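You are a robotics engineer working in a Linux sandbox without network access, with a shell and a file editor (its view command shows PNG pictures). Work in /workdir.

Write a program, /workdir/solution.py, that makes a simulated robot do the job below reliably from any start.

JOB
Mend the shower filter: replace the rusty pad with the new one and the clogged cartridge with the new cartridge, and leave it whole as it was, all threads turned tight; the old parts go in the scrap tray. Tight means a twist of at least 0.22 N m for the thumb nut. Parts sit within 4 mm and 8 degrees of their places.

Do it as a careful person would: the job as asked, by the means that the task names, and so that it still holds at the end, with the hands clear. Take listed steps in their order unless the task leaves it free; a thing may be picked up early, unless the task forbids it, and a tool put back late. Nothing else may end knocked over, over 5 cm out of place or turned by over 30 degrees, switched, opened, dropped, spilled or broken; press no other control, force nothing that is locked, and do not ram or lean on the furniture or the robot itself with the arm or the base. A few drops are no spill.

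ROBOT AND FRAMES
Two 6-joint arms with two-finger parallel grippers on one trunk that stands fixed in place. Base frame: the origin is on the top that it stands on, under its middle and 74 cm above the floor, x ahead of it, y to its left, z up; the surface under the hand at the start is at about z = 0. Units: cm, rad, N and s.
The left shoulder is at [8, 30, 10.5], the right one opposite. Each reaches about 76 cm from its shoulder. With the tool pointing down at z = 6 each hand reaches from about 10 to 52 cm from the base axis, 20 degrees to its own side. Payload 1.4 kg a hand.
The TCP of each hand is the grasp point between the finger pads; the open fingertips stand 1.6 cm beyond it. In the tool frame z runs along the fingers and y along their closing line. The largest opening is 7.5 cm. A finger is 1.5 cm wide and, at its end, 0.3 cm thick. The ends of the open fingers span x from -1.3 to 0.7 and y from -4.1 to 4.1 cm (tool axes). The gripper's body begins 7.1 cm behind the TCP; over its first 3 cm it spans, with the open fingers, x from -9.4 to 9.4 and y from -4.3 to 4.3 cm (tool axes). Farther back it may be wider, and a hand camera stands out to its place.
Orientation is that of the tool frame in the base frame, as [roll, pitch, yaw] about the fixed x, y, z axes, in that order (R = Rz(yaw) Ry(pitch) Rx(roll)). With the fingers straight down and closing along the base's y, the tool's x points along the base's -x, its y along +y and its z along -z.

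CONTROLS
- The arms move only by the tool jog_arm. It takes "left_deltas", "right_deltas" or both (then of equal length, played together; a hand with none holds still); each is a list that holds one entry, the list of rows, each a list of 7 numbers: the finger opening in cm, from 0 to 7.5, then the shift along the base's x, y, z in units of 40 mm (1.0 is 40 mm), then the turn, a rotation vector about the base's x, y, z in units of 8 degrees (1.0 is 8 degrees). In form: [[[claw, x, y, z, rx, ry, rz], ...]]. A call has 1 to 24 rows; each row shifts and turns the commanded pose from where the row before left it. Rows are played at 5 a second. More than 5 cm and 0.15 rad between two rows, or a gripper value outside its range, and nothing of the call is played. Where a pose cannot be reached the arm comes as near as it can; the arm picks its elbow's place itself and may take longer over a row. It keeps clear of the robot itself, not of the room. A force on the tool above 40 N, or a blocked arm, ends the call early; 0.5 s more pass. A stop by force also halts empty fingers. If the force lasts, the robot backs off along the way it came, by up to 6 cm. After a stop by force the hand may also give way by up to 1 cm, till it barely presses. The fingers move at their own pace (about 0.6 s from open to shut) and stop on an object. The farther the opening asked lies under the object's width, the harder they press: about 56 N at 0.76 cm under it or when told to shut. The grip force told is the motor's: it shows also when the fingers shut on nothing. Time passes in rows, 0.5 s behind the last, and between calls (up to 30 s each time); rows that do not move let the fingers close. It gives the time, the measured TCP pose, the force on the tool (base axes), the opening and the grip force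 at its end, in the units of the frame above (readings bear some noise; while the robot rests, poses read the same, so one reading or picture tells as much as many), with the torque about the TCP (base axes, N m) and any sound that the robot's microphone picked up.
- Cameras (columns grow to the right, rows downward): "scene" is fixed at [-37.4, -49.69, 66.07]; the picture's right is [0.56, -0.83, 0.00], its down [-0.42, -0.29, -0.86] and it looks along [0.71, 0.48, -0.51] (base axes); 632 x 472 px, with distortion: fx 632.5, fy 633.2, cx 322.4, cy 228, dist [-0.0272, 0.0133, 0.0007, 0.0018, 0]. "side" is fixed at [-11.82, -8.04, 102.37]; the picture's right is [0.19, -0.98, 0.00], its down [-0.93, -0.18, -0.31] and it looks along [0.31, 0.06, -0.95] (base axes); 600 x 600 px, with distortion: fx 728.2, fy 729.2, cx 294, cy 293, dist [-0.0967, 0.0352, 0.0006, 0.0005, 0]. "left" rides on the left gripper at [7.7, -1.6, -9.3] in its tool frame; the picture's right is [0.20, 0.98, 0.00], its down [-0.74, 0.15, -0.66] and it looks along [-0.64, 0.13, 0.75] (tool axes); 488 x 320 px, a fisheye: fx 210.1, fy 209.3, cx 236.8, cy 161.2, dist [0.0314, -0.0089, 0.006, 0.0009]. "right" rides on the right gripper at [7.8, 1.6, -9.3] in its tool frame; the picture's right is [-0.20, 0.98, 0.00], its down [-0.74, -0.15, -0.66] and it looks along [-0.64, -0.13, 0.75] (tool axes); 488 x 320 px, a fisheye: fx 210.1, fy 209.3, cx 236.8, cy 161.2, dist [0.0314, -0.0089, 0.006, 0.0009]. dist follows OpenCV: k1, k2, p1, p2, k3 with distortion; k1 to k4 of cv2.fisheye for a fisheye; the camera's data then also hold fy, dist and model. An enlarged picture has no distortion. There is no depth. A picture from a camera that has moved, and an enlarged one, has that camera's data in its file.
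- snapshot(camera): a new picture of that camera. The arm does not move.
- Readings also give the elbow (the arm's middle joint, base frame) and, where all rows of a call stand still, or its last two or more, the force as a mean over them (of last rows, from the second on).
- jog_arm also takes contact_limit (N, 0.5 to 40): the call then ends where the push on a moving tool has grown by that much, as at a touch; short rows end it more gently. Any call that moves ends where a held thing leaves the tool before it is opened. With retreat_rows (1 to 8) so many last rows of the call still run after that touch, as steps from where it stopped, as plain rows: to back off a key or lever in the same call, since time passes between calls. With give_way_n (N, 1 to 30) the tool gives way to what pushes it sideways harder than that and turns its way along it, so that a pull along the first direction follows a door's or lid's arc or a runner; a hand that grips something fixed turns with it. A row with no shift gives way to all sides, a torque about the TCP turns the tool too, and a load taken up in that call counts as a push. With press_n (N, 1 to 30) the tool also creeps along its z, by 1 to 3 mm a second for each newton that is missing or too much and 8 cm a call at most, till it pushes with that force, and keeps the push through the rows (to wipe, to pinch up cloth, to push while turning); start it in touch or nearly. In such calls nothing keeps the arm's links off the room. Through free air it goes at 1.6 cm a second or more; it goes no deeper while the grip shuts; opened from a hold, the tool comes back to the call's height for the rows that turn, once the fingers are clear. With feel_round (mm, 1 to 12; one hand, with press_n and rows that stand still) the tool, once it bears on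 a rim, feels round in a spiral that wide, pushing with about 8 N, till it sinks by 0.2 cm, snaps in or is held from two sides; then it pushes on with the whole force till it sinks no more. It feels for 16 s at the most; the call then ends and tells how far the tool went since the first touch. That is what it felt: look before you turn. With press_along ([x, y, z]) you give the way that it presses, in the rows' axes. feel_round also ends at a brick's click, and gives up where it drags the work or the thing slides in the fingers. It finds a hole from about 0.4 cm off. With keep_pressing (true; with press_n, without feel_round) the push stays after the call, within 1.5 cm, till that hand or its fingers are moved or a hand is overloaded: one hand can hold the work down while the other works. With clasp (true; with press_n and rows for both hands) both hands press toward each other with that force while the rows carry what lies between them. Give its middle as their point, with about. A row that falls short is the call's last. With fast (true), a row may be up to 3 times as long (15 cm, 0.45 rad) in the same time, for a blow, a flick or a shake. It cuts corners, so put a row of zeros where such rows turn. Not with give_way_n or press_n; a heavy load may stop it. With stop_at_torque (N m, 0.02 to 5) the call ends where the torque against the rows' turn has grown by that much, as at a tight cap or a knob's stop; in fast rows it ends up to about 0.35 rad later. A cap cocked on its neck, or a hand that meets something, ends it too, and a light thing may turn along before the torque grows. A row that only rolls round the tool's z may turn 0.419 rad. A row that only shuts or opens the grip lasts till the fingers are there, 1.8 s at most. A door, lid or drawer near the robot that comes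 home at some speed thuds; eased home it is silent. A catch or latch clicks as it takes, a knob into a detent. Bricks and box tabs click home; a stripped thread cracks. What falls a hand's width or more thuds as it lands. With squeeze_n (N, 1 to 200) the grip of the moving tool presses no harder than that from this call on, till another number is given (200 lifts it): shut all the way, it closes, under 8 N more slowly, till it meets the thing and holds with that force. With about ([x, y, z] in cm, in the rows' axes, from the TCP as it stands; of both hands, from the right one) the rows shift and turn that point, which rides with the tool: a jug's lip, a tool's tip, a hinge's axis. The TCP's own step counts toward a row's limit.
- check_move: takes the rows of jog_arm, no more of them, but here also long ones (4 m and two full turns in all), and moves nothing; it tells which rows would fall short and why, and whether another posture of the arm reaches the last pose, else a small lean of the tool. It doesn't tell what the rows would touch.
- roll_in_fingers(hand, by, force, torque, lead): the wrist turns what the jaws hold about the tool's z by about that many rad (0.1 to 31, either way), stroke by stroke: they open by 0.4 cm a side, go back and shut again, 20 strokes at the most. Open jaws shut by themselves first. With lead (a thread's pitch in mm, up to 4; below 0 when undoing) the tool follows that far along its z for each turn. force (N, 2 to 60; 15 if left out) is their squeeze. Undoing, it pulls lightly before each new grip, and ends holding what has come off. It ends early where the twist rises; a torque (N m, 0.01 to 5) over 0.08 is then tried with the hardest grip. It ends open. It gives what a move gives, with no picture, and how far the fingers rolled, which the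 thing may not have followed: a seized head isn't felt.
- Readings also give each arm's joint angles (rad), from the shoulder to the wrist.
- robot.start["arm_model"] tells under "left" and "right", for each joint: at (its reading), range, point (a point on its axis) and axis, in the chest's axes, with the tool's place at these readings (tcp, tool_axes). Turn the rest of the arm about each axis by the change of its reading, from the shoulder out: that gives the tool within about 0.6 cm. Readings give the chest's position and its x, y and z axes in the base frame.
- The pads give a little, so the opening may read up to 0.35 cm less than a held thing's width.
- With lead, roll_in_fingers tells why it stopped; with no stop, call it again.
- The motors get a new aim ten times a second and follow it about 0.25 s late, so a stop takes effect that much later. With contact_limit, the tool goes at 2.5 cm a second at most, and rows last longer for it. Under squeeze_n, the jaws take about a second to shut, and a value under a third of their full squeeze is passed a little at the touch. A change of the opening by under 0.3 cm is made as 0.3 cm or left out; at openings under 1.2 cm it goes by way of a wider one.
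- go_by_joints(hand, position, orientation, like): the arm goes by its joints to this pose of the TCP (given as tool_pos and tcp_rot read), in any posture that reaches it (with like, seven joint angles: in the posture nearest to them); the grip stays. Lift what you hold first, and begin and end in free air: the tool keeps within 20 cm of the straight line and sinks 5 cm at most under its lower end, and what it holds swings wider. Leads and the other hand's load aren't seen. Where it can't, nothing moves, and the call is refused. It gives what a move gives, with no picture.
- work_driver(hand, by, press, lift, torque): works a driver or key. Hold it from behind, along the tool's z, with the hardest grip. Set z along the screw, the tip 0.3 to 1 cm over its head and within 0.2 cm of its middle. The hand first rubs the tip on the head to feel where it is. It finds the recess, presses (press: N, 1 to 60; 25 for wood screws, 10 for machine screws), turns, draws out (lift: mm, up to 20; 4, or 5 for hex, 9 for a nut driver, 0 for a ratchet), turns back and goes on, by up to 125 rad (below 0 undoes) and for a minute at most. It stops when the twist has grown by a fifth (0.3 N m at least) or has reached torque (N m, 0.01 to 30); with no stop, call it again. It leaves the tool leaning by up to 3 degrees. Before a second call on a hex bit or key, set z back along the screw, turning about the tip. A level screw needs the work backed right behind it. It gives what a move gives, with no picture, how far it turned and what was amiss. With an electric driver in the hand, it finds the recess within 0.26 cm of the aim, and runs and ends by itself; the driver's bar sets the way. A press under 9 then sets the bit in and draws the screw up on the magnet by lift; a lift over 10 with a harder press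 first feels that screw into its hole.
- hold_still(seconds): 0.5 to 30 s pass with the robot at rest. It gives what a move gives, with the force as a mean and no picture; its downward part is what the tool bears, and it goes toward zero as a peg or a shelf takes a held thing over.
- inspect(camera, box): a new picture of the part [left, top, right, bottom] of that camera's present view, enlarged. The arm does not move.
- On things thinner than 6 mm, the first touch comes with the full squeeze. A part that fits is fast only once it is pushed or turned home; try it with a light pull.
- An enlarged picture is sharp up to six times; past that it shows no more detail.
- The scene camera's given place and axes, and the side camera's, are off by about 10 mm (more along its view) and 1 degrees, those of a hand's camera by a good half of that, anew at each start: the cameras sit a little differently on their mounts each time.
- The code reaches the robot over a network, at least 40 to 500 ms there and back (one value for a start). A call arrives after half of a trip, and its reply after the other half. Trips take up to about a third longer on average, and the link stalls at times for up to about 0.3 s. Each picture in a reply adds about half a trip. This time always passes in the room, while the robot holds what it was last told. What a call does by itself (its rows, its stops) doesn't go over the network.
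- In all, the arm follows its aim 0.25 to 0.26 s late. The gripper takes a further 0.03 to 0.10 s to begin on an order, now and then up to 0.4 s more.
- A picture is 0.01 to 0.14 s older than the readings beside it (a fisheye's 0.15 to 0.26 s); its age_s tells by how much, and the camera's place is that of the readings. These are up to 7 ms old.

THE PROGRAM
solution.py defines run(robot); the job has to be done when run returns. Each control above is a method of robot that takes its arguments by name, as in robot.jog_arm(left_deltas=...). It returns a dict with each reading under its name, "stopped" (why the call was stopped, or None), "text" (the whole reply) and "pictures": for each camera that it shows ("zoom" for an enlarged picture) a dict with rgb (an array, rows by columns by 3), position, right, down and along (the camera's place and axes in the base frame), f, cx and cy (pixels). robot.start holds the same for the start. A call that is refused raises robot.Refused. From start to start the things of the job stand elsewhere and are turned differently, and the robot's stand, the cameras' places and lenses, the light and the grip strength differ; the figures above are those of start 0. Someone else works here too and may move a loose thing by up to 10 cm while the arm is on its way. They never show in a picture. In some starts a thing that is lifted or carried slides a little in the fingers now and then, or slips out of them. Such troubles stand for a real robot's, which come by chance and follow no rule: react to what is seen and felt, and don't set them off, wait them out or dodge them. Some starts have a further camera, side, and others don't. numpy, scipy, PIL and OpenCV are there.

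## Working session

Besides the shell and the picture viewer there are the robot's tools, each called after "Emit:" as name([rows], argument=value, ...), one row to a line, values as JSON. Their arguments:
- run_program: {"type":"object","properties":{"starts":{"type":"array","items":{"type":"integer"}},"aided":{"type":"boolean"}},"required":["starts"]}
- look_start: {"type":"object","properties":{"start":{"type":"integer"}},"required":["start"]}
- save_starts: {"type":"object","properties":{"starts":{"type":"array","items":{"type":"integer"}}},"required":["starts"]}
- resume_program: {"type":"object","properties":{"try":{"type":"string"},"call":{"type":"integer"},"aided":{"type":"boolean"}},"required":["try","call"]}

Start 0 reads:
t: 0.0
left_tool_pos: [39.79, 29.55, 10.94]
left_tcp_rot: [-3.135, -0.012, -3.142]
left_force: [0.1, -0.1, 0.3]
left_torque: [-0.02, 0.0, 0.03]
left_width: 7.49
left_gripper_force: 0.0
left_joint angles: [0.009, 0.442, 0.0, 1.349, 1.365, 1.564, 0.009]
left_elbow: [19.31, 29.89, 34.4]
right_tool_pos: [39.78, -29.46, 12.03]
right_tcp_rot: [3.133, -0.026, -3.14]
right_force: [0.1, -0.5, -0.3]
right_torque: [-0.01, 0.02, 0.0]
right_width: 7.49
right_gripper_force: 0.1
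right_joint angles: [0.01, 0.456, 0.0, 1.286, 1.424, 1.56, 0.007]
right_elbow: [19.59, -29.88, 34.2]
chest position: [0.01, -0.0, 10.49]
chest axes: [[1.0, 0.0, 0.0], [0.0, 1.0, 0.0], [0.0, 0.0, 1.0]]
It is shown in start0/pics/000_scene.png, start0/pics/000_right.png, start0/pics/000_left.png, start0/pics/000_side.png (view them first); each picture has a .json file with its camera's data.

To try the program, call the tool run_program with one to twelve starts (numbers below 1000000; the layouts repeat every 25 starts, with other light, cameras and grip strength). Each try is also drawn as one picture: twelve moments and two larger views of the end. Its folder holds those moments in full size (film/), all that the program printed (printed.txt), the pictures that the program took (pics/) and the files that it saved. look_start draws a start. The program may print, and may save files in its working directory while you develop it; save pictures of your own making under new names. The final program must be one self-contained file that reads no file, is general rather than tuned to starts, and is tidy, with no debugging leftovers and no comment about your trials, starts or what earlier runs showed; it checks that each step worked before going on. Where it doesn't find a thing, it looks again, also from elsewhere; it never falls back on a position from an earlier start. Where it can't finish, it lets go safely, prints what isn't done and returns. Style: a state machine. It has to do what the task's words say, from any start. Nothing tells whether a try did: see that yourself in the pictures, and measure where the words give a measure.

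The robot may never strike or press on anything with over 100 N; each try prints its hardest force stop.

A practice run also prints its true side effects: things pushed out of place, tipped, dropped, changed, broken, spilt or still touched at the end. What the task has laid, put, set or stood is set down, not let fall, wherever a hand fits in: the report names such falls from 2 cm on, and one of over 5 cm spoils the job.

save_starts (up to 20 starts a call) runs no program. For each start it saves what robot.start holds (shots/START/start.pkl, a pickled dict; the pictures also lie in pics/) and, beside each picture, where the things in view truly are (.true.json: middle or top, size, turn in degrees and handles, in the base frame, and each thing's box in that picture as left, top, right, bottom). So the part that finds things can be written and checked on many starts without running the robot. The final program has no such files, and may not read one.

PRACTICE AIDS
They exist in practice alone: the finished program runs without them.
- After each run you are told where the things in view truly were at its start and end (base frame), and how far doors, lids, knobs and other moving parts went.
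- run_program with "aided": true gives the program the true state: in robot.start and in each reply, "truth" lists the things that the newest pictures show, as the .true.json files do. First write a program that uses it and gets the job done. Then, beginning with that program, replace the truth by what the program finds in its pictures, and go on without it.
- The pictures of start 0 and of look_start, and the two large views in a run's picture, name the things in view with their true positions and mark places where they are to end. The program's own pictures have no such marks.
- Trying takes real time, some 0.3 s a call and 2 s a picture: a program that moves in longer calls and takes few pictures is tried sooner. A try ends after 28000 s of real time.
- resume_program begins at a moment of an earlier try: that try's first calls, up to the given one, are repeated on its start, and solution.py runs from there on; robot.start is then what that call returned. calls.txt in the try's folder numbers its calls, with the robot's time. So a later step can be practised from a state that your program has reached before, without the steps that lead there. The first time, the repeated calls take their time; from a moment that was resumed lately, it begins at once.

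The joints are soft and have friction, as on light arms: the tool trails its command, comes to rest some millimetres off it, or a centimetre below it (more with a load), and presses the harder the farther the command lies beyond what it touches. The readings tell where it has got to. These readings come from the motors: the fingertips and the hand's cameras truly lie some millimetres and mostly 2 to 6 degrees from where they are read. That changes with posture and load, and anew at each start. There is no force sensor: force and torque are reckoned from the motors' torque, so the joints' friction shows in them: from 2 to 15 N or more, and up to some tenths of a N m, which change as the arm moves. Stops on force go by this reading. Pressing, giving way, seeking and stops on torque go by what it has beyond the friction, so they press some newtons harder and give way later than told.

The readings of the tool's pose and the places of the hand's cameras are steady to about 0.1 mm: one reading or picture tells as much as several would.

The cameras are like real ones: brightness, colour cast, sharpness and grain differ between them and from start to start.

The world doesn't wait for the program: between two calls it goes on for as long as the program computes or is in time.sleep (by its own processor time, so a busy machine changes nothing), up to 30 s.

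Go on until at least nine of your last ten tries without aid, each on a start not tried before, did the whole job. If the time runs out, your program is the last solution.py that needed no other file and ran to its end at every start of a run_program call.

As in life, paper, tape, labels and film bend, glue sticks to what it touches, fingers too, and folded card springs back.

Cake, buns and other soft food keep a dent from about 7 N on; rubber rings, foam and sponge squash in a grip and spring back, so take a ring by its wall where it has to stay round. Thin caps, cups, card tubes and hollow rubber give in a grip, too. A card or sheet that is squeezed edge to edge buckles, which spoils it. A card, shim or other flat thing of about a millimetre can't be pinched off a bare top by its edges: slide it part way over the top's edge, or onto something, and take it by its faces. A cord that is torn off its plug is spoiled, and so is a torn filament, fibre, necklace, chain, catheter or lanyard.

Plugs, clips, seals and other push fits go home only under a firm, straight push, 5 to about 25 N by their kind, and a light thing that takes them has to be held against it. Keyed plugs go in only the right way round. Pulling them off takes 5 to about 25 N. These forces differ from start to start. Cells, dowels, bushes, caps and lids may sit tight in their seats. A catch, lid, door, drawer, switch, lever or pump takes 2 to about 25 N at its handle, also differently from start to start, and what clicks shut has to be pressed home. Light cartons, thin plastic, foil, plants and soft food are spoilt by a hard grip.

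```bash
cd /workdir; ls -laR . | head -50; cat start0/pics/*.json | head -150
```

```text
.:
total 16
drwxr-xr-x  4 agent agent 4096 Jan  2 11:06 .
drwxr-xr-x 22 root  root  4096 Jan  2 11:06 ..
drwxr-xr-x  2 agent agent 4096 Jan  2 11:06 pics
drwxr-xr-x  3 agent agent 4096 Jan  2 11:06 start0

./pics:
total 8
drwxr-xr-x 2 agent agent 4096 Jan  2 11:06 .
drwxr-xr-x 4 agent agent 4096 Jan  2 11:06 ..

./start0:
total 12
drwxr-xr-x 3 agent agent 4096 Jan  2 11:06 .
drwxr-xr-x 4 agent agent 4096 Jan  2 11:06 ..
drwxr-xr-x 2 agent agent 4096 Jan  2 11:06 pics

./start0/pics:
total 1216
drwxr-xr-x 2 agent agent   4096 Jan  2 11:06 .
drwxr-xr-x 3 agent agent   4096 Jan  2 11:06 ..
-rw-r--r-- 1 agent agent    270 Jan  1  1970 000_left.json
-rw-r--r-- 1 agent agent 225130 Jan  1  1970 000_left.png
-rw-r--r-- 1 agent agent    272 Jan  1  1970 000_right.json
-rw-r--r-- 1 agent agent 168641 Jan  1  1970 000_right.png
-rw-r--r-- 1 agent agent    272 Jan  1  1970 000_scene.json
-rw-r--r-- 1 agent agent 367701 Jan  1  1970 000_scene.png
-rw-r--r-- 1 agent agent    275 Jan  1  1970 000_side.json
-rw-r--r-- 1 agent agent 451225 Jan  1  1970 000_side.png
{"position": [32.21, 28.04, 20.41], "right": [-0.2035, 0.9791, -0.0046], "down": [0.7455, 0.158, 0.6475], "along": [0.6347, 0.1283, -0.7621], "f": 210.1, "cx": 236.8, "cy": 161.2, "fy": 209.3, "dist": [0.0314, -0.0089, 0.006, 0.0009], "model": "fisheye", "age_s": 0.234}{"position": [32.17, -27.97, 21.63], "right": [0.2005, 0.9796, 0.0042], "down": [0.7551, -0.1573, 0.6365], "along": [0.6242, -0.1244, -0.7713], "f": 210.1, "cx": 236.8, "cy": 161.2, "fy": 209.3, "dist": [0.0314, -0.0089, 0.006, 0.0009], "model": "fisheye", "age_s": 0.186}{"position": [-37.4, -49.69, 66.07], "right": [0.564, -0.8258, 0.0], "down": [-0.4216, -0.2879, -0.8599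], "along": [0.7101, 0.485, -0.5105], "f": 632.5, "cx": 322.4, "cy": 228.0, "fy": 633.2, "dist": [-0.0272, 0.0133, 0.0007, 0.0018, 0], "model": "radial", "age_s": 0.025}{"position": [-11.82, -8.04, 102.37], "right": [0.1945, -0.9809, 0.0], "down": [-0.9315, -0.1847, -0.3133], "along": [0.3073, 0.0609, -0.9496], "f": 728.2, "cx": 294.0, "cy": 293.0, "fy": 729.2, "dist": [-0.0967, 0.0352, 0.0006, 0.0005, 0], "model": "radial", "age_s": 0.042}
```

View /workdir/start0/pics/000_scene.png

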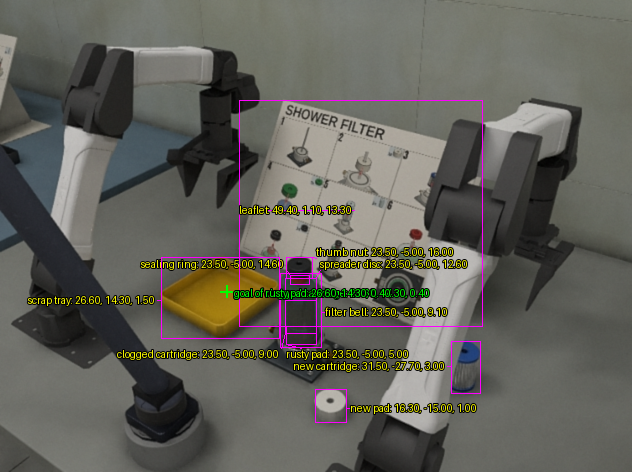

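View /workdir/start0/pics/000_side.png

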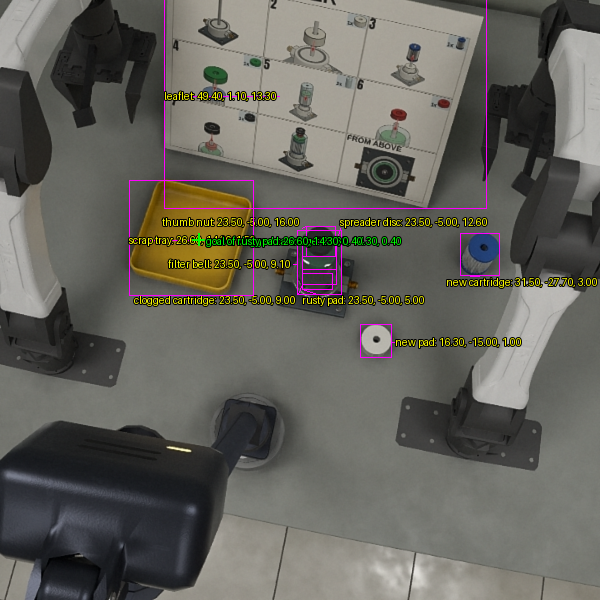

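View /workdir/start0/pics/000_left.png

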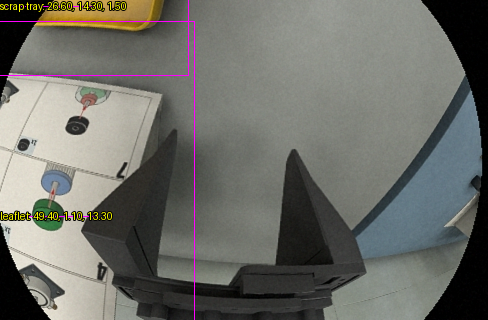

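View /workdir/start0/pics/000_right.png

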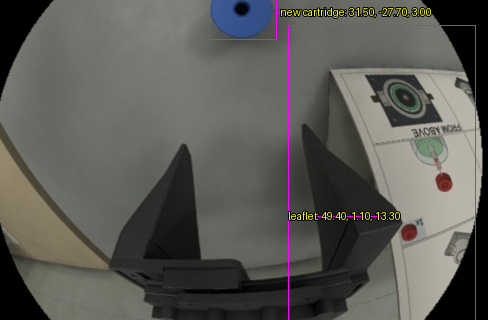

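Emit:
save_starts(starts=[0,1,2,3,4,5,6,7,8,9,10,11,12,13,14,15,16,17,18,19])

```text
shots/0: start.pkl, pics/000_scene.true.json, pics/000_right.true.json, pics/000_left.true.json, pics/000_side.true.json
shots/1: start.pkl, pics/000_scene.true.json, pics/000_right.true.json, pics/000_left.true.json, pics/000_side.true.json
shots/2: start.pkl, pics/000_scene.true.json, pics/000_right.true.json, pics/000_left.true.json, pics/000_side.true.json
shots/3: start.pkl, pics/000_scene.true.json, pics/000_right.true.json, pics/000_left.true.json, pics/000_side.true.json
shots/4: start.pkl, pics/000_scene.true.json, pics/000_right.true.json, pics/000_left.true.json, pics/000_side.true.json
shots/5: start.pkl, pics/000_scene.true.json, pics/000_right.true.json, pics/000_left.true.json, pics/000_side.true.json
shots/6: start.pkl, pics/000_scene.true.json, pics/000_right.true.json, pics/000_left.true.json, pics/000_side.true.json
shots/7: start.pkl, pics/000_scene.true.json, pics/000_right.true.json, pics/000_left.true.json, pics/000_side.true.json
shots/8: start.pkl, pics/000_scene.true.json, pics/000_right.true.json, pics/000_left.true.json, pics/000_side.true.json
shots/9: start.pkl, pics/000_scene.true.json, pics/000_right.true.json, pics/000_left.true.json, pics/000_side.true.json
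shots/10: start.pkl, pics/000_scene.true.json, pics/000_right.true.json, pics/000_left.true.json, pics/000_side.true.json
shots/11: start.pkl, pics/000_scene.true.json, pics/000_right.true.json, pics/000_left.true.json, pics/000_side.true.json
shots/12: start.pkl, pics/000_scene.true.json, pics/000_right.true.json, pics/000_left.true.json, pics/000_side.true.json
shots/13: start.pkl, pics/000_scene.true.json, pics/000_right.true.json, pics/000_left.true.json, pics/000_side.true.json
shots/14: start.pkl, pics/000_scene.true.json, pics/000_right.true.json, pics/000_left.true.json, pics/000_side.true.json
shots/15: start.pkl, pics/000_scene.true.json, pics/000_right.true.json, pics/000_left.true.json, pics/000_side.true.json
shots/16: start.pkl, pics/000_scene.true.json, pics/000_right.true.json, pics/000_left.true.json, pics/000_side.true.json
shots/17: start.pkl, pics/000_scene.true.json, pics/000_right.true.json, pics/000_left.true.json, pics/000_side.true.json
shots/18: start.pkl, pics/000_scene.true.json, pics/000_right.true.json, pics/000_left.true.json, pics/000_side.true.json
shots/19: start.pkl, pics/000_scene.true.json, pics/000_right.true.json, pics/000_left.true.json, pics/000_side.true.json
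```

```bash
cd /workdir; ls -R shots | head -40; nproc; free -g; python -c "import cv2, scipy, numpy; print(cv2.__version__, scipy.__version__, numpy.__version__)"; pip list 2>/dev/null
```

```text
shots:
0
1
10
11
12
13
14
15
16
17
18
19
2
3
4
5
6
7
8
9

shots/0:
pics
start.pkl

shots/0/pics:
000_left.json
000_left.png
000_left.true.json
000_right.json
000_right.png
000_right.true.json
000_scene.json
000_scene.png
000_scene.true.json
000_side.json
000_side.png
000_side.true.json

2
               total        used        free      shared  buff/cache   available
Mem:               3           0           3           0           0           3
Swap:              0           0           0
4.12.0 1.16.1 2.3.5
```

```bash
cd /workdir; cat shots/0/pics/000_scene.true.json; echo; python -c "
import pickle
s=pickle.load(open('shots/0/start.pkl','rb'))
for k,v in s.items():
    if k=='pictures':
        for c,p in v.items(): print(c,{a:(b.shape if hasattr(b,'shape') else b) for a,b in p.items()})
    else: print(k,v)
"
```

```text
{"time_s": 0.0, "things": [{"name": "new pad", "centre": [16.3, -15.0, 1.0], "size": [4.3, 4.3, 2.0], "yaw": -114.0, "tilt": 0, "foot_top_z": [0.0, 2.0], "box": [315, 389, 346, 422]}, {"name": "new cartridge", "centre": [31.5, -27.7, 3.0], "size": [4.4, 4.4, 6.0], "yaw": -142.0, "tilt": 0, "foot_top_z": [0.0, 6.0], "box": [451, 341, 480, 393]}, {"name": "spreader disc", "centre": [23.5, -5.0, 12.6], "size": [4.5, 4.5, 1.2], "yaw": -90.0, "tilt": 0, "foot_top_z": [12.0, 13.2], "box": [285, 278, 316, 300]}, {"name": "filter bell", "centre": [23.5, -5.0, 9.1], "size": [5.8, 5.8, 10.2], "yaw": -90.0, "tilt": 0, "foot_top_z": [4.0, 14.2], "box": [280, 273, 321, 347]}, {"name": "sealing ring", "centre": [23.5, -5.0, 14.6], "size": [2.6, 2.6, 0.9], "yaw":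 -90.0, "tilt": 0, "foot_top_z": [14.2, 15.1], "box": [290, 275, 309, 284]}, {"name": "thumb nut", "centre": [23.5, -5.0, 16.0], "size": [3.6, 3.6, 1.8], "yaw": -90.0, "tilt": 0, "foot_top_z": [15.1, 16.9], "box": [286, 257, 312, 278]}, {"name": "rusty pad", "centre": [23.5, -5.0, 5.0], "size": [4.3, 4.3, 2.0], "yaw": -90.0, "tilt": 0, "foot_top_z": [4.0, 6.0], "box": [286, 326, 316, 344]}, {"name": "clogged cartridge", "centre": [23.5, -5.0, 9.0], "size": [4.4, 4.4, 6.0], "yaw": -90.0, "tilt": 0, "foot_top_z": [6.0, 12.0], "box": [285, 294, 316, 333]}, {"name": "scrap tray", "top": [26.6, 14.3, 0.4], "size": [14.2, 14.2], "yaw": -93.0}, {"name": "scrap tray", "centre": [26.6, 14.3, 1.5], "size": [15.0, 15.0, 3.0], "yaw": -93.0, "tilt": 0, "foot_top_z": [0.0, 3.0], "box": [161, 257, 279, 338]}, {"name": "leaflet", "centre": [49.4, 1.1, 13.3], "size": [42.0, 19.3, 26.5], "yaw": -93.0, "tilt": 0, "foot_top_z": [0.0, 26.5], "box": [239, 100, 482, 326]}]}
stopped None
text t: 0.0
left_tool_pos: [39.79, 29.55, 10.94]
left_tcp_rot: [-3.135, -0.012, -3.142]
left_force: [0.1, -0.1, 0.3]
left_torque: [-0.02, 0.0, 0.03]
left_width: 7.49
left_gripper_force: 0.0
left_joint angles: [0.009, 0.442, 0.0, 1.349, 1.365, 1.564, 0.009]
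left_elbow: [19.31, 29.89, 34.4]
right_tool_pos: [39.78, -29.46, 12.03]
right_tcp_rot: [3.133, -0.026, -3.14]
right_force: [0.1, -0.5, -0.3]
right_torque: [-0.01, 0.02, 0.0]
right_width: 7.49
right_gripper_force: 0.1
right_joint angles: [0.01, 0.456, 0.0, 1.286, 1.424, 1.56, 0.007]
right_elbow: [19.59, -29.88, 34.2]
chest position: [0.01, -0.0, 10.49]
chest axes: [[1.0, 0.0, 0.0], [0.0, 1.0, 0.0], [0.0, 0.0, 1.0]]
t 0.0
left_tool_pos [39.79, 29.55, 10.94]
left_tcp_rot [-3.135, -0.012, -3.142]
left_force [0.1, -0.1, 0.3]
left_torque [-0.02, 0.0, 0.03]
left_width 7.49
left_gripper_force 0.0
left_joint angles [0.009, 0.442, 0.0, 1.349, 1.365, 1.564, 0.009]
left_elbow [19.31, 29.89, 34.4]
right_tool_pos [39.78, -29.46, 12.03]
right_tcp_rot [3.133, -0.026, -3.14]
right_force [0.1, -0.5, -0.3]
right_torque [-0.01, 0.02, 0.0]
right_width 7.49
right_gripper_force 0.1
right_joint angles [0.01, 0.456, 0.0, 1.286, 1.424, 1.56, 0.007]
right_elbow [19.59, -29.88, 34.2]
chest position [0.01, -0.0, 10.49]
chest axes [[1.0, 0.0, 0.0], [0.0, 1.0, 0.0], [0.0, 0.0, 1.0]]
scene {'position': (3,), 'right': (3,), 'down': (3,), 'along': (3,), 'f': 632.5, 'cx': 322.4, 'cy': 228.0, 'fy': 633.2, 'dist': (5,), 'model': 'radial', 'age_s': 0.025, 'rgb': (472, 632, 3)}
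right {'position': (3,), 'right': (3,), 'down': (3,), 'along': (3,), 'f': 210.1, 'cx': 236.8, 'cy': 161.2, 'fy': 209.3, 'dist': (4,), 'model': 'fisheye', 'age_s': 0.186, 'rgb': (320, 488, 3)}
left {'position': (3,), 'right': (3,), 'down': (3,), 'along': (3,), 'f': 210.1, 'cx': 236.8, 'cy': 161.2, 'fy': 209.3, 'dist': (4,), 'model': 'fisheye', 'age_s': 0.234, 'rgb': (320, 488, 3)}
side {'position': (3,), 'right': (3,), 'down': (3,), 'along': (3,), 'f': 728.2, 'cx': 294.0, 'cy': 293.0, 'fy': 729.2, 'dist': (5,), 'model': 'radial', 'age_s': 0.042, 'rgb': (600, 600, 3)}
arm_model {'left': {'at': [0.00838, 0.44087, 0.00017, 1.34862, 1.3645, 1.56347, 0.00873], 'range': [[-2.58309, 3.01942], [-1.53589, 2.05949], [0.0, 0.0], [0.03491, 3.05433], [-1.53589, 1.53589], [0.03491, 3.10669], [-2.05949, 2.05949]], 'point': [[6.0, 30.0, -4.09], [8.0, 29.98, 0.0], [8.0, 29.98, 0.0], [19.26, 29.89, 23.88], [44.48, 29.67, 24.42], [48.34, 29.64, 16.97], [44.35, 29.65, 13.49]], 'axis': [[0.0, 0.0, -1.0], [0.0084, 1.0, 0.0], [0.0, 0.0, 0.0], [0.0084, 1.0, 0.0], [0.0084, 1.0, 0.0], [0.9999, -0.0084, -0.0123], [0.0124, 0.0072, 0.9999]], 'slides': [False, False, False, False, False, False, False], 'tcp': [39.78, 29.56, 0.45], 'tool_axes': [[-0.9999, -0.0003, 0.0124], [-0.0004, 1.0, -0.0072], [-0.0124, -0.0072, -0.9999]]}, 'right': {'at': [0.01012, 0.45588, 0.0, 1.28701, 1.42506, 1.5612, 0.00768], 'range': [[-2.58309, 3.01942], [-1.53589, 2.05949], [0.0, 0.0], [0.03491, 3.05433], [-1.53589, 1.53589], [0.03491, 3.10669], [-2.05949, 2.05949]], 'point': [[6.0, -30.0, -4.09], [8.0, -29.98, 0.0], [8.0, -29.98, 0.0], [19.62, -29.86, 23.71], [44.79, -29.61, 25.42], [48.54, -29.57, 17.92], [44.5, -29.58, 14.5]], 'axis': [[0.0, 0.0, 1.0], [-0.0101, 1.0, 0.0], [0.0, 0.0, 0.0], [-0.0101, 1.0, 0.0], [-0.0101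, 1.0, 0.0], [-0.9996, -0.0101, 0.0263], [-0.0264, 0.0094, -0.9996]], 'slides': [False, False, False, False, False, False, False], 'tcp': [39.76, -29.46, 1.52], 'tool_axes': [[-0.9997, -0.0024, 0.0263], [-0.0022, 1.0, 0.0095], [-0.0264, 0.0094, -0.9996]]}}
```

```bash
cd /workdir; python -c "
import json,glob,pickle
for i in range(20):
    T={}
    for f in sorted(glob.glob(f'shots/{i}/pics/*.true.json')):
        d=json.load(open(f))
        for t in (d if isinstance(d,list) else d.get('things',d)):
            T[t['name']]=t
    s=pickle.load(open(f'shots/{i}/start.pkl','rb'))
    print(i,list(s['pictures']), s['pictures']['scene']['position'], s['left_tool_pos'],s['right_tool_pos'])
    for k,t in T.items(): print('    ',k,{a:b for a,b in t.items() if a not in('name','box')})
" | head -90
```

```text
0 ['scene', 'right', 'left', 'side'] [-37.4  -49.69  66.07] [39.79, 29.55, 10.94] [39.78, -29.46, 12.03]
     new pad {'centre': [16.3, -15.0, 1.0], 'size': [4.3, 4.3, 2.0], 'yaw': -114.0, 'tilt': 0, 'foot_top_z': [0.0, 2.0]}
     new cartridge {'centre': [31.5, -27.7, 3.0], 'size': [4.4, 4.4, 6.0], 'yaw': -142.0, 'tilt': 0, 'foot_top_z': [0.0, 6.0]}
     spreader disc {'centre': [23.5, -5.0, 12.6], 'size': [4.5, 4.5, 1.2], 'yaw': -90.0, 'tilt': 0, 'foot_top_z': [12.0, 13.2]}
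     filter bell {'centre': [23.5, -5.0, 9.1], 'size': [5.8, 5.8, 10.2], 'yaw': -90.0, 'tilt': 0, 'foot_top_z': [4.0, 14.2]}
     sealing ring {'centre': [23.5, -5.0, 14.6], 'size': [2.6, 2.6, 0.9], 'yaw': -90.0, 'tilt': 0, 'foot_top_z': [14.2, 15.1]}
     thumb nut {'centre': [23.5, -5.0, 16.0], 'size': [3.6, 3.6, 1.8], 'yaw': -90.0, 'tilt': 0, 'foot_top_z': [15.1, 16.9]}
     rusty pad {'centre': [23.5, -5.0, 5.0], 'size': [4.3, 4.3, 2.0], 'yaw': -90.0, 'tilt': 0, 'foot_top_z': [4.0, 6.0]}
     clogged cartridge {'centre': [23.5, -5.0, 9.0], 'size': [4.4, 4.4, 6.0], 'yaw': -90.0, 'tilt': 0, 'foot_top_z': [6.0, 12.0]}
     scrap tray {'centre': [26.6, 14.3, 1.5], 'size': [15.0, 15.0, 3.0], 'yaw': -93.0, 'tilt': 0, 'foot_top_z': [0.0, 3.0]}
     leaflet {'centre': [49.4, 1.1, 13.3], 'size': [42.0, 19.3, 26.5], 'yaw': -93.0, 'tilt': 0, 'foot_top_z': [0.0, 26.5]}
1 ['scene', 'right', 'left', 'side'] [-9.74 26.79 89.43] [39.75, 29.53, 11.94] [39.64, -29.59, 12.04]
     new pad {'centre': [38.8, -12.2, 1.0], 'size': [4.3, 4.3, 2.0], 'yaw': -55.0, 'tilt': 0, 'foot_top_z': [0.0, 2.0]}
     new cartridge {'centre': [35.5, -29.9, 3.0], 'size': [4.4, 4.4, 6.0], 'yaw': 179.0, 'tilt': 0, 'foot_top_z': [0.0, 6.0]}
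     spreader disc {'centre': [28.5, -15.0, 12.6], 'size': [4.5, 4.5, 1.2], 'yaw': -90.0, 'tilt': 0, 'foot_top_z': [12.0, 13.2]}
     filter bell {'centre': [28.5, -15.0, 9.1], 'size': [5.8, 5.8, 10.2], 'yaw': -90.0, 'tilt': 0, 'foot_top_z': [4.0, 14.2]}
     sealing ring {'centre': [28.5, -15.0, 14.6], 'size': [2.6, 2.6, 0.9], 'yaw': -90.0, 'tilt': 0, 'foot_top_z': [14.2, 15.1]}
     thumb nut {'centre': [28.5, -15.0, 16.0], 'size': [3.6, 3.6, 1.8], 'yaw': -90.0, 'tilt': 0, 'foot_top_z': [15.1, 16.9]}
     rusty pad {'centre': [28.5, -15.0, 5.0], 'size': [4.3, 4.3, 2.0], 'yaw': -90.0, 'tilt': 0, 'foot_top_z': [4.0, 6.0]}
     clogged cartridge {'centre': [28.5, -15.0, 9.0], 'size': [4.4, 4.4, 6.0], 'yaw': -90.0, 'tilt': 0, 'foot_top_z': [6.0, 12.0]}
     scrap tray {'centre': [27.9, 14.4, 1.5], 'size': [15.0, 15.0, 3.0], 'yaw': -75.0, 'tilt': 0, 'foot_top_z': [0.0, 3.0]}
     leaflet {'centre': [58.5, -5.7, 13.3], 'size': [42.0, 19.3, 26.5], 'yaw': -78.0, 'tilt': 0, 'foot_top_z': [0.0, 26.5]}
2 ['scene', 'right', 'left', 'side'] [-54.49 -54.87  93.84] [39.76, 29.63, 12.17] [39.52, -29.6, 12.28]
     new pad {'centre': [36.0, -1.6, 1.0], 'size': [4.3, 4.3, 2.0], 'yaw': -17.0, 'tilt': 0, 'foot_top_z': [0.0, 2.0]}
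     new cartridge {'centre': [23.3, -2.0, 3.0], 'size': [4.4, 4.4, 6.0], 'yaw': 151.0, 'tilt': 0, 'foot_top_z': [0.0, 6.0]}
     spreader disc {'centre': [28.5, 10.0, 12.6], 'size': [4.5, 4.5, 1.2], 'yaw': -90.0, 'tilt': 0, 'foot_top_z': [12.0, 13.2]}
     filter bell {'centre': [28.5, 10.0, 9.1], 'size': [5.8, 5.8, 10.2], 'yaw': -90.0, 'tilt': 0, 'foot_top_z': [4.0, 14.2]}
     sealing ring {'centre': [28.5, 10.0, 14.6], 'size': [2.6, 2.6, 0.9], 'yaw': -90.0, 'tilt': 0, 'foot_top_z': [14.2, 15.1]}
     thumb nut {'centre': [28.5, 10.0, 16.0], 'size': [3.6, 3.6, 1.8], 'yaw': -90.0, 'tilt': 0, 'foot_top_z': [15.1, 16.9]}
     rusty pad {'centre': [28.5, 10.0, 5.0], 'size': [4.3, 4.3, 2.0], 'yaw': -90.0, 'tilt': 0, 'foot_top_z': [4.0, 6.0]}
     clogged cartridge {'centre': [28.5, 10.0, 9.0], 'size': [4.4, 4.4, 6.0], 'yaw': -90.0, 'tilt': 0, 'foot_top_z': [6.0, 12.0]}
     scrap tray {'centre': [24.5, 36.6, 1.5], 'size': [15.0, 15.0, 3.0], 'yaw': -63.0, 'tilt': 0, 'foot_top_z': [0.0, 3.0]}
     leaflet {'centre': [60.2, 12.4, 13.3], 'size': [42.0, 19.3, 26.5], 'yaw': -97.0, 'tilt': 0, 'foot_top_z': [0.0, 26.5]}
3 ['scene', 'right', 'left', 'side'] [-0.18 71.12 86.76] [39.71, 29.58, 10.62] [39.68, -29.59, 12.24]
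     new pad {'centre': [12.2, -20.1, 1.0], 'size': [4.3, 4.3, 2.0], 'yaw': -126.0, 'tilt': 0, 'foot_top_z': [0.0, 2.0]}
     new cartridge {'centre': [24.6, -20.0, 3.0], 'size': [4.4, 4.4, 6.0], 'yaw': 17.0, 'tilt': 0, 'foot_top_z': [0.0, 6.0]}
     spreader disc {'centre': [23.5, -5.0, 12.6], 'size': [4.5, 4.5, 1.2], 'yaw': -90.0, 'tilt': 0, 'foot_top_z': [12.0, 13.2]}
     filter bell {'centre': [23.5, -5.0, 9.1], 'size': [5.8, 5.8, 10.2], 'yaw': -90.0, 'tilt': 0, 'foot_top_z': [4.0, 14.2]}
     sealing ring {'centre': [23.5, -5.0, 14.6], 'size': [2.6, 2.6, 0.9], 'yaw': -90.0, 'tilt': 0, 'foot_top_z': [14.2, 15.1]}
     thumb nut {'centre': [23.5, -5.0, 16.0], 'size': [3.6, 3.6, 1.8], 'yaw': -90.0, 'tilt': 0, 'foot_top_z': [15.1, 16.9]}
     rusty pad {'centre': [23.5, -5.0, 5.0], 'size': [4.3, 4.3, 2.0], 'yaw': -90.0, 'tilt': 0, 'foot_top_z': [4.0, 6.0]}
     clogged cartridge {'centre': [23.5, -5.0, 9.0], 'size': [4.4, 4.4, 6.0], 'yaw': -90.0, 'tilt': 0, 'foot_top_z': [6.0, 12.0]}
     scrap tray {'centre': [23.4, 31.0, 1.5], 'size': [15.0, 15.0, 3.0], 'yaw': -106.0, 'tilt': 0, 'foot_top_z': [0.0, 3.0]}
     leaflet {'centre': [53.9, -15.6, 13.3], 'size': [42.0, 19.3, 26.5], 'yaw': -71.0, 'tilt': 0, 'foot_top_z': [0.0, 26.5]}
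4 ['scene', 'right', 'left', 'side'] [-12.01 -46.68  79.89] [39.74, 29.54, 11.49] [39.78, -29.52, 11.99]
     new pad {'centre': [28.2, -0.9, 1.0], 'size': [4.3, 4.3, 2.0], 'yaw': -112.0, 'tilt': 0, 'foot_top_z': [0.0, 2.0]}
     new cartridge {'centre': [33.3, -19.7, 3.0], 'size': [4.4, 4.4, 6.0], 'yaw': -127.0, 'tilt': 0, 'foot_top_z': [0.0, 6.0]}
     spreader disc {'centre': [28.5, 10.0, 12.6], 'size': [4.5, 4.5, 1.2], 'yaw': -90.0, 'tilt': 0, 'foot_top_z': [12.0, 13.2]}
     filter bell {'centre': [28.5, 10.0, 9.1], 'size': [5.8, 5.8, 10.2], 'yaw': -90.0, 'tilt': 0, 'foot_top_z': [4.0, 14.2]}
     sealing ring {'centre': [28.5, 10.0, 14.6], 'size': [2.6, 2.6, 0.9], 'yaw': -90.0, 'tilt': 0, 'foot_top_z': [14.2, 15.1]}
     thumb nut {'centre': [28.5, 10.0, 16.0], 'size': [3.6, 3.6, 1.8], 'yaw': -90.0, 'tilt': 0, 'foot_top_z': [15.1, 16.9]}
     rusty pad {'centre': [28.5, 10.0, 5.0], 'size': [4.3, 4.3, 2.0], 'yaw': -90.0, 'tilt': 0, 'foot_top_z': [4.0, 6.0]}
     clogged cartridge {'centre': [28.5, 10.0, 9.0], 'size': [4.4, 4.4, 6.0], 'yaw': -90.0, 'tilt': 0, 'foot_top_z': [6.0, 12.0]}
     scrap tray {'centre': [31.2, 29.5, 1.5], 'size': [15.0, 15.0, 3.0], 'yaw': -109.0, 'tilt': 0, 'foot_top_z': [0.0, 3.0]}
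     leaflet {'centre': [56.6, 4.7, 13.3], 'size': [42.0, 19.3, 26.5], 'yaw': -90.0, 'tilt': 0, 'foot_top_z': [0.0, 26.5]}
5 ['scene', 'right', 'left', 'side'] [-42.22  70.34  90.95] [39.83, 29.55, 12.08] [39.65, -29.56, 12.03]
     new pad {'centre': [26.6, -38.6, 1.0], 'size': [4.3, 4.3, 2.0], 'yaw': 78.0, 'tilt': 0, 'foot_top_z': [0.0, 2.0]}
     new cartridge {'centre': [40.0, -14.6, 3.0], 'size': [4.4, 4.4, 6.0], 'yaw': 151.0, 'tilt': 0, 'foot_top_z': [0.0, 6.0]}
     spreader disc {'centre': [28.5, -15.0, 12.6], 'size': [4.5, 4.5, 1.2], 'yaw': -90.0, 'tilt': 0, 'foot_top_z': [12.0, 13.2]}
     filter bell {'centre': [28.5, -15.0, 9.1], 'size': [5.8, 5.8, 10.2], 'yaw': -90.0, 'tilt': 0, 'foot_top_z': [4.0, 14.2]}
     sealing ring {'centre': [28.5, -15.0, 14.6], 'size': [2.6, 2.6, 0.9], 'yaw': -90.0, 'tilt': 0, 'foot_top_z': [14.2, 15.1]}
     thumb nut {'centre': [28.5, -15.0, 16.0], 'size': [3.6, 3.6, 1.8], 'yaw': -90.0, 'tilt': 0, 'foot_top_z': [15.1, 16.9]}
     rusty pad {'centre': [28.5, -15.0, 5.0], 'size': [4.3, 4.3, 2.0], 'yaw': -90.0, 'tilt': 0, 'foot_top_z': [4.0, 6.0]}
     clogged cartridge {'centre': [28.5, -15.0, 9.0], 'size': [4.4, 4.4, 6.0], 'yaw': -90.0, 'tilt': 0, 'foot_top_z': [6.0, 12.0]}
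     scrap tray {'centre': [20.7, 12.9, 1.5], 'size': [15.0, 15.0, 3.0], 'yaw': -123.0, 'tilt': 0, 'foot_top_z': [0.0, 3.0]}
     leaflet {'centre': [57.2, -14.8, 13.3], 'size': [42.0, 19.3, 26.5], 'yaw': -94.0, 'tilt': 0, 'foot_top_z': [0.0, 26.5]}
6 ['scene', 'right', 'left', 'side'] [-10.59  46.44  82.33] [39.93, 29.77, 12.42] [39.74, -29.53, 12.38]
     new pad {'centre': [33.2, -8.4, 1.0], 'size': [4.3, 4.3, 2.0], 'yaw': -90.0, 'tilt': 0, 'foot_top_z': [0.0, 2.0]}
     new cartridge {'centre': [33.6, -33.7, 3.0], 'size': [4.4, 4.4, 6.0], 'yaw': -109.0, 'tilt': 0, 'foot_top_z': [0.0, 6.0]}
     spreader disc {'centre': [23.5, -5.0, 12.6], 'size': [4.5, 4.5, 1.2], 'yaw': -90.0, 'tilt': 0, 'foot_top_z': [12.0, 13.2]}
     filter bell {'centre': [23.5, -5.0, 9.1], 'size': [5.8, 5.8, 10.2], 'yaw': -90.0, 'tilt': 0, 'foot_top_z': [4.0, 14.2]}
     sealing ring {'centre': [23.5, -5.0, 14.6], 'size': [2.6, 2.6, 0.9], 'yaw': -90.0, 'tilt': 0, 'foot_top_z': [14.2, 15.1]}
     thumb nut {'centre': [23.5, -5.0, 16.0], 'size': [3.6, 3.6, 1.8], 'yaw': -90.0, 'tilt': 0, 'foot_top_z': [15.1, 16.9]}
     rusty pad {'centre': [23.5, -5.0, 5.0], 'size': [4.3, 4.3, 2.0], 'yaw': -90.0, 'tilt': 0, 'foot_top_z': [4.0, 6.0]}
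     clogged cartridge {'centre': [23.5, -5.0, 9.0], 'size': [4.4, 4.4, 6.0], 'yaw': -90.0, 'tilt': 0, 'foot_top_z': [6.0, 12.0]}
     scrap tray {'centre': [26.1, 12.8, 1.5], 'size': [15.0, 15.0, 3.0], 'yaw': -113.0, 'tilt': 0, 'foot_top_z': [0.0, 3.0]}
     leaflet {'centre': [52.6, -3.9, 13.3], 'size': [42.0, 19.3, 26.5], 'yaw': -98.0, 'tilt': 0, 'foot_top_z': [0.0, 26.5]}
7 ['scene', 'right', 'left', 'side'] [-16.56  45.77  82.13] [39.72, 29.52, 11.48] [39.78, -29.61, 11.98]
     new pad {'centre': [29.8, -38.5, 1.0], 'size': [4.3, 4.3, 2.0], 'yaw': 122.0, 'tilt': 0, 'foot_top_z': [0.0, 2.0]}
     new cartridge {'centre': [31.5, -4.1, 3.0], 'size': [4.4, 4.4, 6.0], 'yaw': -160.0, 'tilt': 0, 'foot_top_z': [0.0, 6.0]}
     spreader disc {'centre': [28.5, -15.0, 12.6], 'size': [4.5, 4.5, 1.2], 'yaw': -90.0, 'tilt': 0, 'foot_top_z': [12.0, 13.2]}
     filter bell {'centre': [28.5, -15.0, 9.1], 'size': [5.8, 5.8, 10.2], 'yaw': -90.0, 'tilt': 0, 'foot_top_z': [4.0, 14.2]}
     sealing ring {'centre': [28.5, -15.0, 14.6], 'size': [2.6, 2.6, 0.9], 'yaw': -90.0, 'tilt': 0, 'foot_top_z': [14.2, 15.1]}
     thumb nut {'centre': [28.5, -15.0, 16.0], 'size': [3.6, 3.6, 1.8], 'yaw': -90.0, 'tilt': 0, 'foot_top_z': [15.1, 16.9]}
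     rusty pad {'centre': [28.5, -15.0, 5.0], 'size': [4.3, 4.3, 2.0], 'yaw': -90.0, 'tilt': 0, 'foot_top_z': [4.0, 6.0]}
     clogged cartridge {'centre': [28.5, -15.0, 9.0], 'size': [4.4, 4.4, 6.0], 'yaw': -90.0, 'tilt': 0, 'foot_top_z': [6.0, 12.0]}
     scrap tray {'centre': [20.5, 12.6, 1.5], 'size': [15.0, 15.0, 3.0], 'yaw': -63.0, 'tilt': 0, 'foot_top_z': [0.0, 3.0]}
     leaflet {'centre': [55.2, -14.8, 13.3], 'size': [42.0, 19.3, 26.5], 'yaw': -87.0, 'tilt': 0, 'foot_top_z': [0.0, 26.5]}
8 ['scene', 'right', 'left', 'side'] [-27.08  62.88 121.66] [39.64, 29.56, 11.52] [39.67, -29.55, 12.02]
     new pad {'centre': [39.0, -9.0, 1.0], 'size': [4.3, 4.3, 2.0], 'yaw': -39.0, 'tilt': 0, 'foot_top_z': [0.0, 2.0]}Traceback (most recent call last):
  File "<string>", line 11, in <module>
    for k,t in T.items(): print('    ',k,{a:b for a,b in t.items() if a not in('name','box')})
                          ~~~~~^^^^^^^^^^^^^^^^^^^^^^^^^^^^^^^^^^^^^^^^^^^^^^^^^^^^^^^^^^^^^^^
BrokenPipeError: [Errno 32] Broken pipe
```

Emit:
save_starts(starts=[20,21,22,23,24,25,26,27,28,29,30,31,32,33,34,35,36,37,38,39])

```text
shots/20: start.pkl, pics/000_scene.true.json, pics/000_right.true.json, pics/000_left.true.json, pics/000_side.true.json
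shots/21: start.pkl, pics/000_scene.true.json, pics/000_right.true.json, pics/000_left.true.json, pics/000_side.true.json
shots/22: start.pkl, pics/000_scene.true.json, pics/000_right.true.json, pics/000_left.true.json, pics/000_side.true.json
shots/23: start.pkl, pics/000_scene.true.json, pics/000_right.true.json, pics/000_left.true.json, pics/000_side.true.json
shots/24: start.pkl, pics/000_scene.true.json, pics/000_right.true.json, pics/000_left.true.json, pics/000_side.true.json
shots/25: start.pkl, pics/000_scene.true.json, pics/000_right.true.json, pics/000_left.true.json, pics/000_side.true.json
shots/26: start.pkl, pics/000_scene.true.json, pics/000_right.true.json, pics/000_left.true.json, pics/000_side.true.json
shots/27: start.pkl, pics/000_scene.true.json, pics/000_right.true.json, pics/000_left.true.json, pics/000_side.true.json
shots/28: start.pkl, pics/000_scene.true.json, pics/000_right.true.json, pics/000_left.true.json, pics/000_side.true.json
shots/29: start.pkl, pics/000_scene.true.json, pics/000_right.true.json, pics/000_left.true.json, pics/000_side.true.json
shots/30: start.pkl, pics/000_scene.true.json, pics/000_right.true.json, pics/000_left.true.json, pics/000_side.true.json
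shots/31: start.pkl, pics/000_scene.true.json, pics/000_right.true.json, pics/000_left.true.json, pics/000_side.true.json
shots/32: start.pkl, pics/000_scene.true.json, pics/000_right.true.json, pics/000_left.true.json, pics/000_side.true.json
shots/33: start.pkl, pics/000_scene.true.json, pics/000_right.true.json, pics/000_left.true.json, pics/000_side.true.json
shots/34: start.pkl, pics/000_scene.true.json, pics/000_right.true.json, pics/000_left.true.json, pics/000_side.true.json
shots/35: start.pkl, pics/000_scene.true.json, pics/000_right.true.json, pics/000_left.true.json, pics/000_side.true.json
shots/36: start.pkl, pics/000_scene.true.json, pics/000_right.true.json, pics/000_left.true.json, pics/000_side.true.json
shots/37: start.pkl, pics/000_scene.true.json, pics/000_right.true.json, pics/000_left.true.json, pics/000_side.true.json
shots/38: start.pkl, pics/000_scene.true.json, pics/000_right.true.json, pics/000_left.true.json, pics/000_side.true.json
shots/39: start.pkl, pics/000_scene.true.json, pics/000_right.true.json, pics/000_left.true.json, pics/000_side.true.json
```

```bash
cd /workdir; mkdir -p dev view; cat > dev/truth.py <<'E'
import json,glob,pickle
def truth(i):
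    T={}
    for f in sorted(glob.glob(f'/workdir/shots/{i}/pics/*.true.json')):
        for t in json.load(open(f))['things']:
            if 'centre' in t: T[t['name']]=t
    return T
def start(i): return pickle.load(open(f'/workdir/shots/{i}/start.pkl','rb'))
E
python -c "
import sys; sys.path.insert(0,'dev')
from truth import *
for i in range(40):
    T=truth(i); s=start(i)
    f=lambda n:(T[n]['centre'][:2] if n in T else None)
    print(i,'side' in s['pictures'], s['pictures']['scene']['position'].round(0),s['pictures']['scene']['rgb'].shape[:2],int(s['pictures']['scene']['f']),'F',f('filter bell'),'P',f('new pad'),'C',f('new cartridge'),'T',f('scrap tray'),T.get('scrap tray',{}).get('yaw'),'L',f('leaflet'),T['leaflet']['yaw'], len(T), set((k,tuple(t['size'])) for k,t in T.items())-set((k,tuple(t['size'])) for k,t in truth(0).items()))
"
```

```text
0 True [-37. -50.  66.] (472, 632) 632 F [23.5, -5.0] P [16.3, -15.0] C [31.5, -27.7] T [26.6, 14.3] -93.0 L [49.4, 1.1] -93.0 10 set()
1 True [-10.  27.  89.] (472, 632) 527 F [28.5, -15.0] P [38.8, -12.2] C [35.5, -29.9] T [27.9, 14.4] -75.0 L [58.5, -5.7] -78.0 10 set()
2 True [-54. -55.  94.] (472, 632) 632 F [28.5, 10.0] P [36.0, -1.6] C [23.3, -2.0] T [24.5, 36.6] -63.0 L [60.2, 12.4] -97.0 10 set()
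3 True [-0. 71. 87.] (472, 632) 492 F [23.5, -5.0] P [12.2, -20.1] C [24.6, -20.0] T [23.4, 31.0] -106.0 L [53.9, -15.6] -71.0 10 set()
4 True [-12. -47.  80.] (472, 632) 632 F [28.5, 10.0] P [28.2, -0.9] C [33.3, -19.7] T [31.2, 29.5] -109.0 L [56.6, 4.7] -90.0 10 set()
5 True [-42.  70.  91.] (472, 632) 632 F [28.5, -15.0] P [26.6, -38.6] C [40.0, -14.6] T [20.7, 12.9] -123.0 L [57.2, -14.8] -94.0 10 set()
6 True [-11.  46.  82.] (472, 632) 632 F [23.5, -5.0] P [33.2, -8.4] C [33.6, -33.7] T [26.1, 12.8] -113.0 L [52.6, -3.9] -98.0 10 set()
7 True [-17.  46.  82.] (472, 632) 558 F [28.5, -15.0] P [29.8, -38.5] C [31.5, -4.1] T [20.5, 12.6] -63.0 L [55.2, -14.8] -87.0 10 set()
8 True [-27.  63. 122.] (472, 632) 632 F [28.5, 10.0] P [39.0, -9.0] C [18.2, 1.5] T [27.9, 38.1] -113.0 L [58.6, 18.0] -90.0 9 set()
9 True [-19.  95. 105.] (472, 632) 632 F [23.5, 5.0] P [35.1, -27.5] C [24.1, -13.2] T [30.3, 38.8] -81.0 L [49.1, 1.3] -84.0 10 set()
10 True [-34.  60.  72.] (472, 632) 529 F [18.5, 0.0] P [27.4, -35.9] C [21.4, -18.3] T [22.9, 34.9] -95.0 L [43.6, -11.5] -89.0 10 set()
11 True [-13.  33.  90.] (472, 632) 557 F [28.5, -10.0] P [40.5, -23.2] C [17.5, -18.9] T [19.3, 12.6] -94.0 L [58.7, 1.3] -79.0 10 set()
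12 True [41. 81. 67.] (472, 632) 485 F [23.5, 10.0] P [11.8, 15.7] C [22.3, -9.9] T [24.9, 38.1] -82.0 L [54.6, 11.9] -70.0 10 set()
13 True [-16. -47.  89.] (472, 632) 628 F [18.5, 10.0] P [12.4, -15.5] C [26.6, 2.2] T [30.7, 35.2] -63.0 L [41.5, 0.3] -88.0 10 set()
14 True [-14.  52.  87.] (472, 632) 498 F [23.5, -5.0] P [19.0, -21.9] C [31.5, -36.2] T [27.9, 30.4] -63.0 L [52.7, -5.3] -103.0 10 set()
15 True [-20.  55.  66.] (472, 632) 525 F [28.5, -15.0] P [25.7, -29.9] C [35.7, -42.4] T [22.8, 17.5] -105.0 L [56.1, -13.8] -83.0 10 set()
16 True [-37. -50. 120.] (472, 632) 632 F [23.5, 0.0] P [4.0, -13.7] C [30.3, -14.7] T [22.9, 23.0] -106.0 L [55.7, -2.3] -103.0 10 set()
17 True [-37.  61.  74.] (472, 632) 615 F [18.5, 10.0] P [20.4, -2.1] C [12.8, -5.8] T [30.2, 40.3] -101.0 L [40.9, 3.1] -80.0 10 set()
18 True [-38.  44.  65.] (472, 632) 577 F [23.5, -5.0] P [27.4, -38.1] C [27.4, -25.6] T [23.3, 22.3] -73.0 L [50.8, -4.4] -85.0 10 set()
19 True [-12. -56.  89.] (472, 632) 552 F [23.5, -5.0] P [21.0, -16.9] C [20.8, -40.8] T [29.1, 17.7] -91.0 L [50.1, 7.2] -88.0 10 set()
20 True [-33.  60. 112.] (472, 632) 632 F [18.5, -5.0] P [27.8, -19.2] C [21.7, -29.0] T [30.9, 20.1] -93.0 L [44.5, -15.1] -90.0 10 set()
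21 True [-71.  75. 131.] (472, 632) 632 F [23.5, 0.0] P [24.2, -22.9] C [28.3, -10.5] T [38.7, 25.8] -110.0 L [50.6, -11.9] -71.0 10 set()
22 True [-16.  56.  72.] (472, 632) 531 F [28.5, -15.0] P [35.8, -29.5] C [27.4, -45.5] T [22.2, 17.8] -83.0 L [51.6, -22.6] -87.0 10 set()
23 True [-24.  64.  84.] (472, 632) 491 F [23.5, 10.0] P [28.3, -19.1] C [35.9, -11.7] T [22.6, 43.9] -125.0 L [51.8, 16.8] -81.0 10 set()
24 True [-71. -53. 102.] (472, 632) 632 F [23.5, 0.0] P [2.2, -12.7] C [26.5, -22.2] T [21.7, 22.0] -100.0 L [53.4, 11.9] -108.0 10 set()
25 True [-31. -49.  74.] (472, 632) 632 F [23.5, -5.0] P [16.3, -15.0] C [31.5, -27.7] T [26.6, 14.3] -93.0 L [49.4, 1.1] -93.0 10 set()
26 True [-26.  34.  73.] (472, 632) 505 F [28.5, -15.0] P [38.8, -12.2] C [35.5, -29.9] T [27.9, 14.4] -75.0 L [58.5, -5.7] -78.0 10 set()
27 True [-53. -62.  89.] (472, 632) 632 F [28.5, 10.0] P [36.0, -1.6] C [23.3, -2.0] T [24.5, 36.6] -63.0 L [60.2, 12.4] -97.0 10 set()
28 True [-41.  52.  79.] (472, 632) 547 F [23.5, -5.0] P [12.2, -20.1] C [24.6, -20.0] T [23.4, 31.0] -106.0 L [53.9, -15.6] -71.0 10 set()
29 True [ -46. -100.  122.] (472, 632) 632 F [28.5, 10.0] P [28.2, -0.9] C [33.3, -19.7] T [31.2, 29.5] -109.0 L [56.6, 4.7] -90.0 10 set()
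30 True [-1. 55. 78.] (472, 632) 534 F [28.5, -15.0] P [26.6, -38.6] C [40.0, -14.6] T [20.7, 12.9] -123.0 L [57.2, -14.8] -94.0 10 set()
31 True [ 7. 48. 88.] (472, 632) 624 F [23.5, -5.0] P [33.2, -8.4] C [33.6, -33.7] T [26.1, 12.8] -113.0 L [52.6, -3.9] -98.0 10 set()
32 True [-31.  65. 108.] (472, 632) 632 F [28.5, -15.0] P [29.8, -38.5] C [31.5, -4.1] T [20.5, 12.6] -63.0 L [55.2, -14.8] -87.0 10 set()
33 True [-25.  60. 124.] (472, 632) 632 F [28.5, 10.0] P [39.0, -9.0] C [18.2, 1.5] T [27.9, 38.1] -113.0 L [58.6, 18.0] -90.0 9 set()
34 True [-15. -61. 122.] (472, 632) 632 F [23.5, 5.0] P [35.1, -27.5] C [24.1, -13.2] T [30.3, 38.8] -81.0 L [49.1, 1.3] -84.0 9 set()
35 True [-37.  95.  90.] (472, 632) 632 F [18.5, 0.0] P [27.4, -35.9] C [21.4, -18.3] T [22.9, 34.9] -95.0 L [43.6, -11.5] -89.0 10 set()
36 True [-52.  48. 100.] (472, 632) 632 F [28.5, -10.0] P [40.5, -23.2] C [17.5, -18.9] T [19.3, 12.6] -94.0 L [58.7, 1.3] -79.0 10 set()
37 True [  9. -59.  80.] (472, 632) 559 F [23.5, 10.0] P [11.8, 15.7] C [22.3, -9.9] T [24.9, 38.1] -82.0 L [54.6, 11.9] -70.0 10 set()
38 True [-45. -66. 105.] (472, 632) 632 F [18.5, 10.0] P [12.4, -15.5] C [26.6, 2.2] T [30.7, 35.2] -63.0 L [41.5, 0.3] -88.0 10 set()
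39 True [-4. 52. 92.] (472, 632) 491 F [23.5, -5.0] P [19.0, -21.9] C [31.5, -36.2] T [27.9, 30.4] -63.0 L [52.7, -5.3] -103.0 10 set()
```

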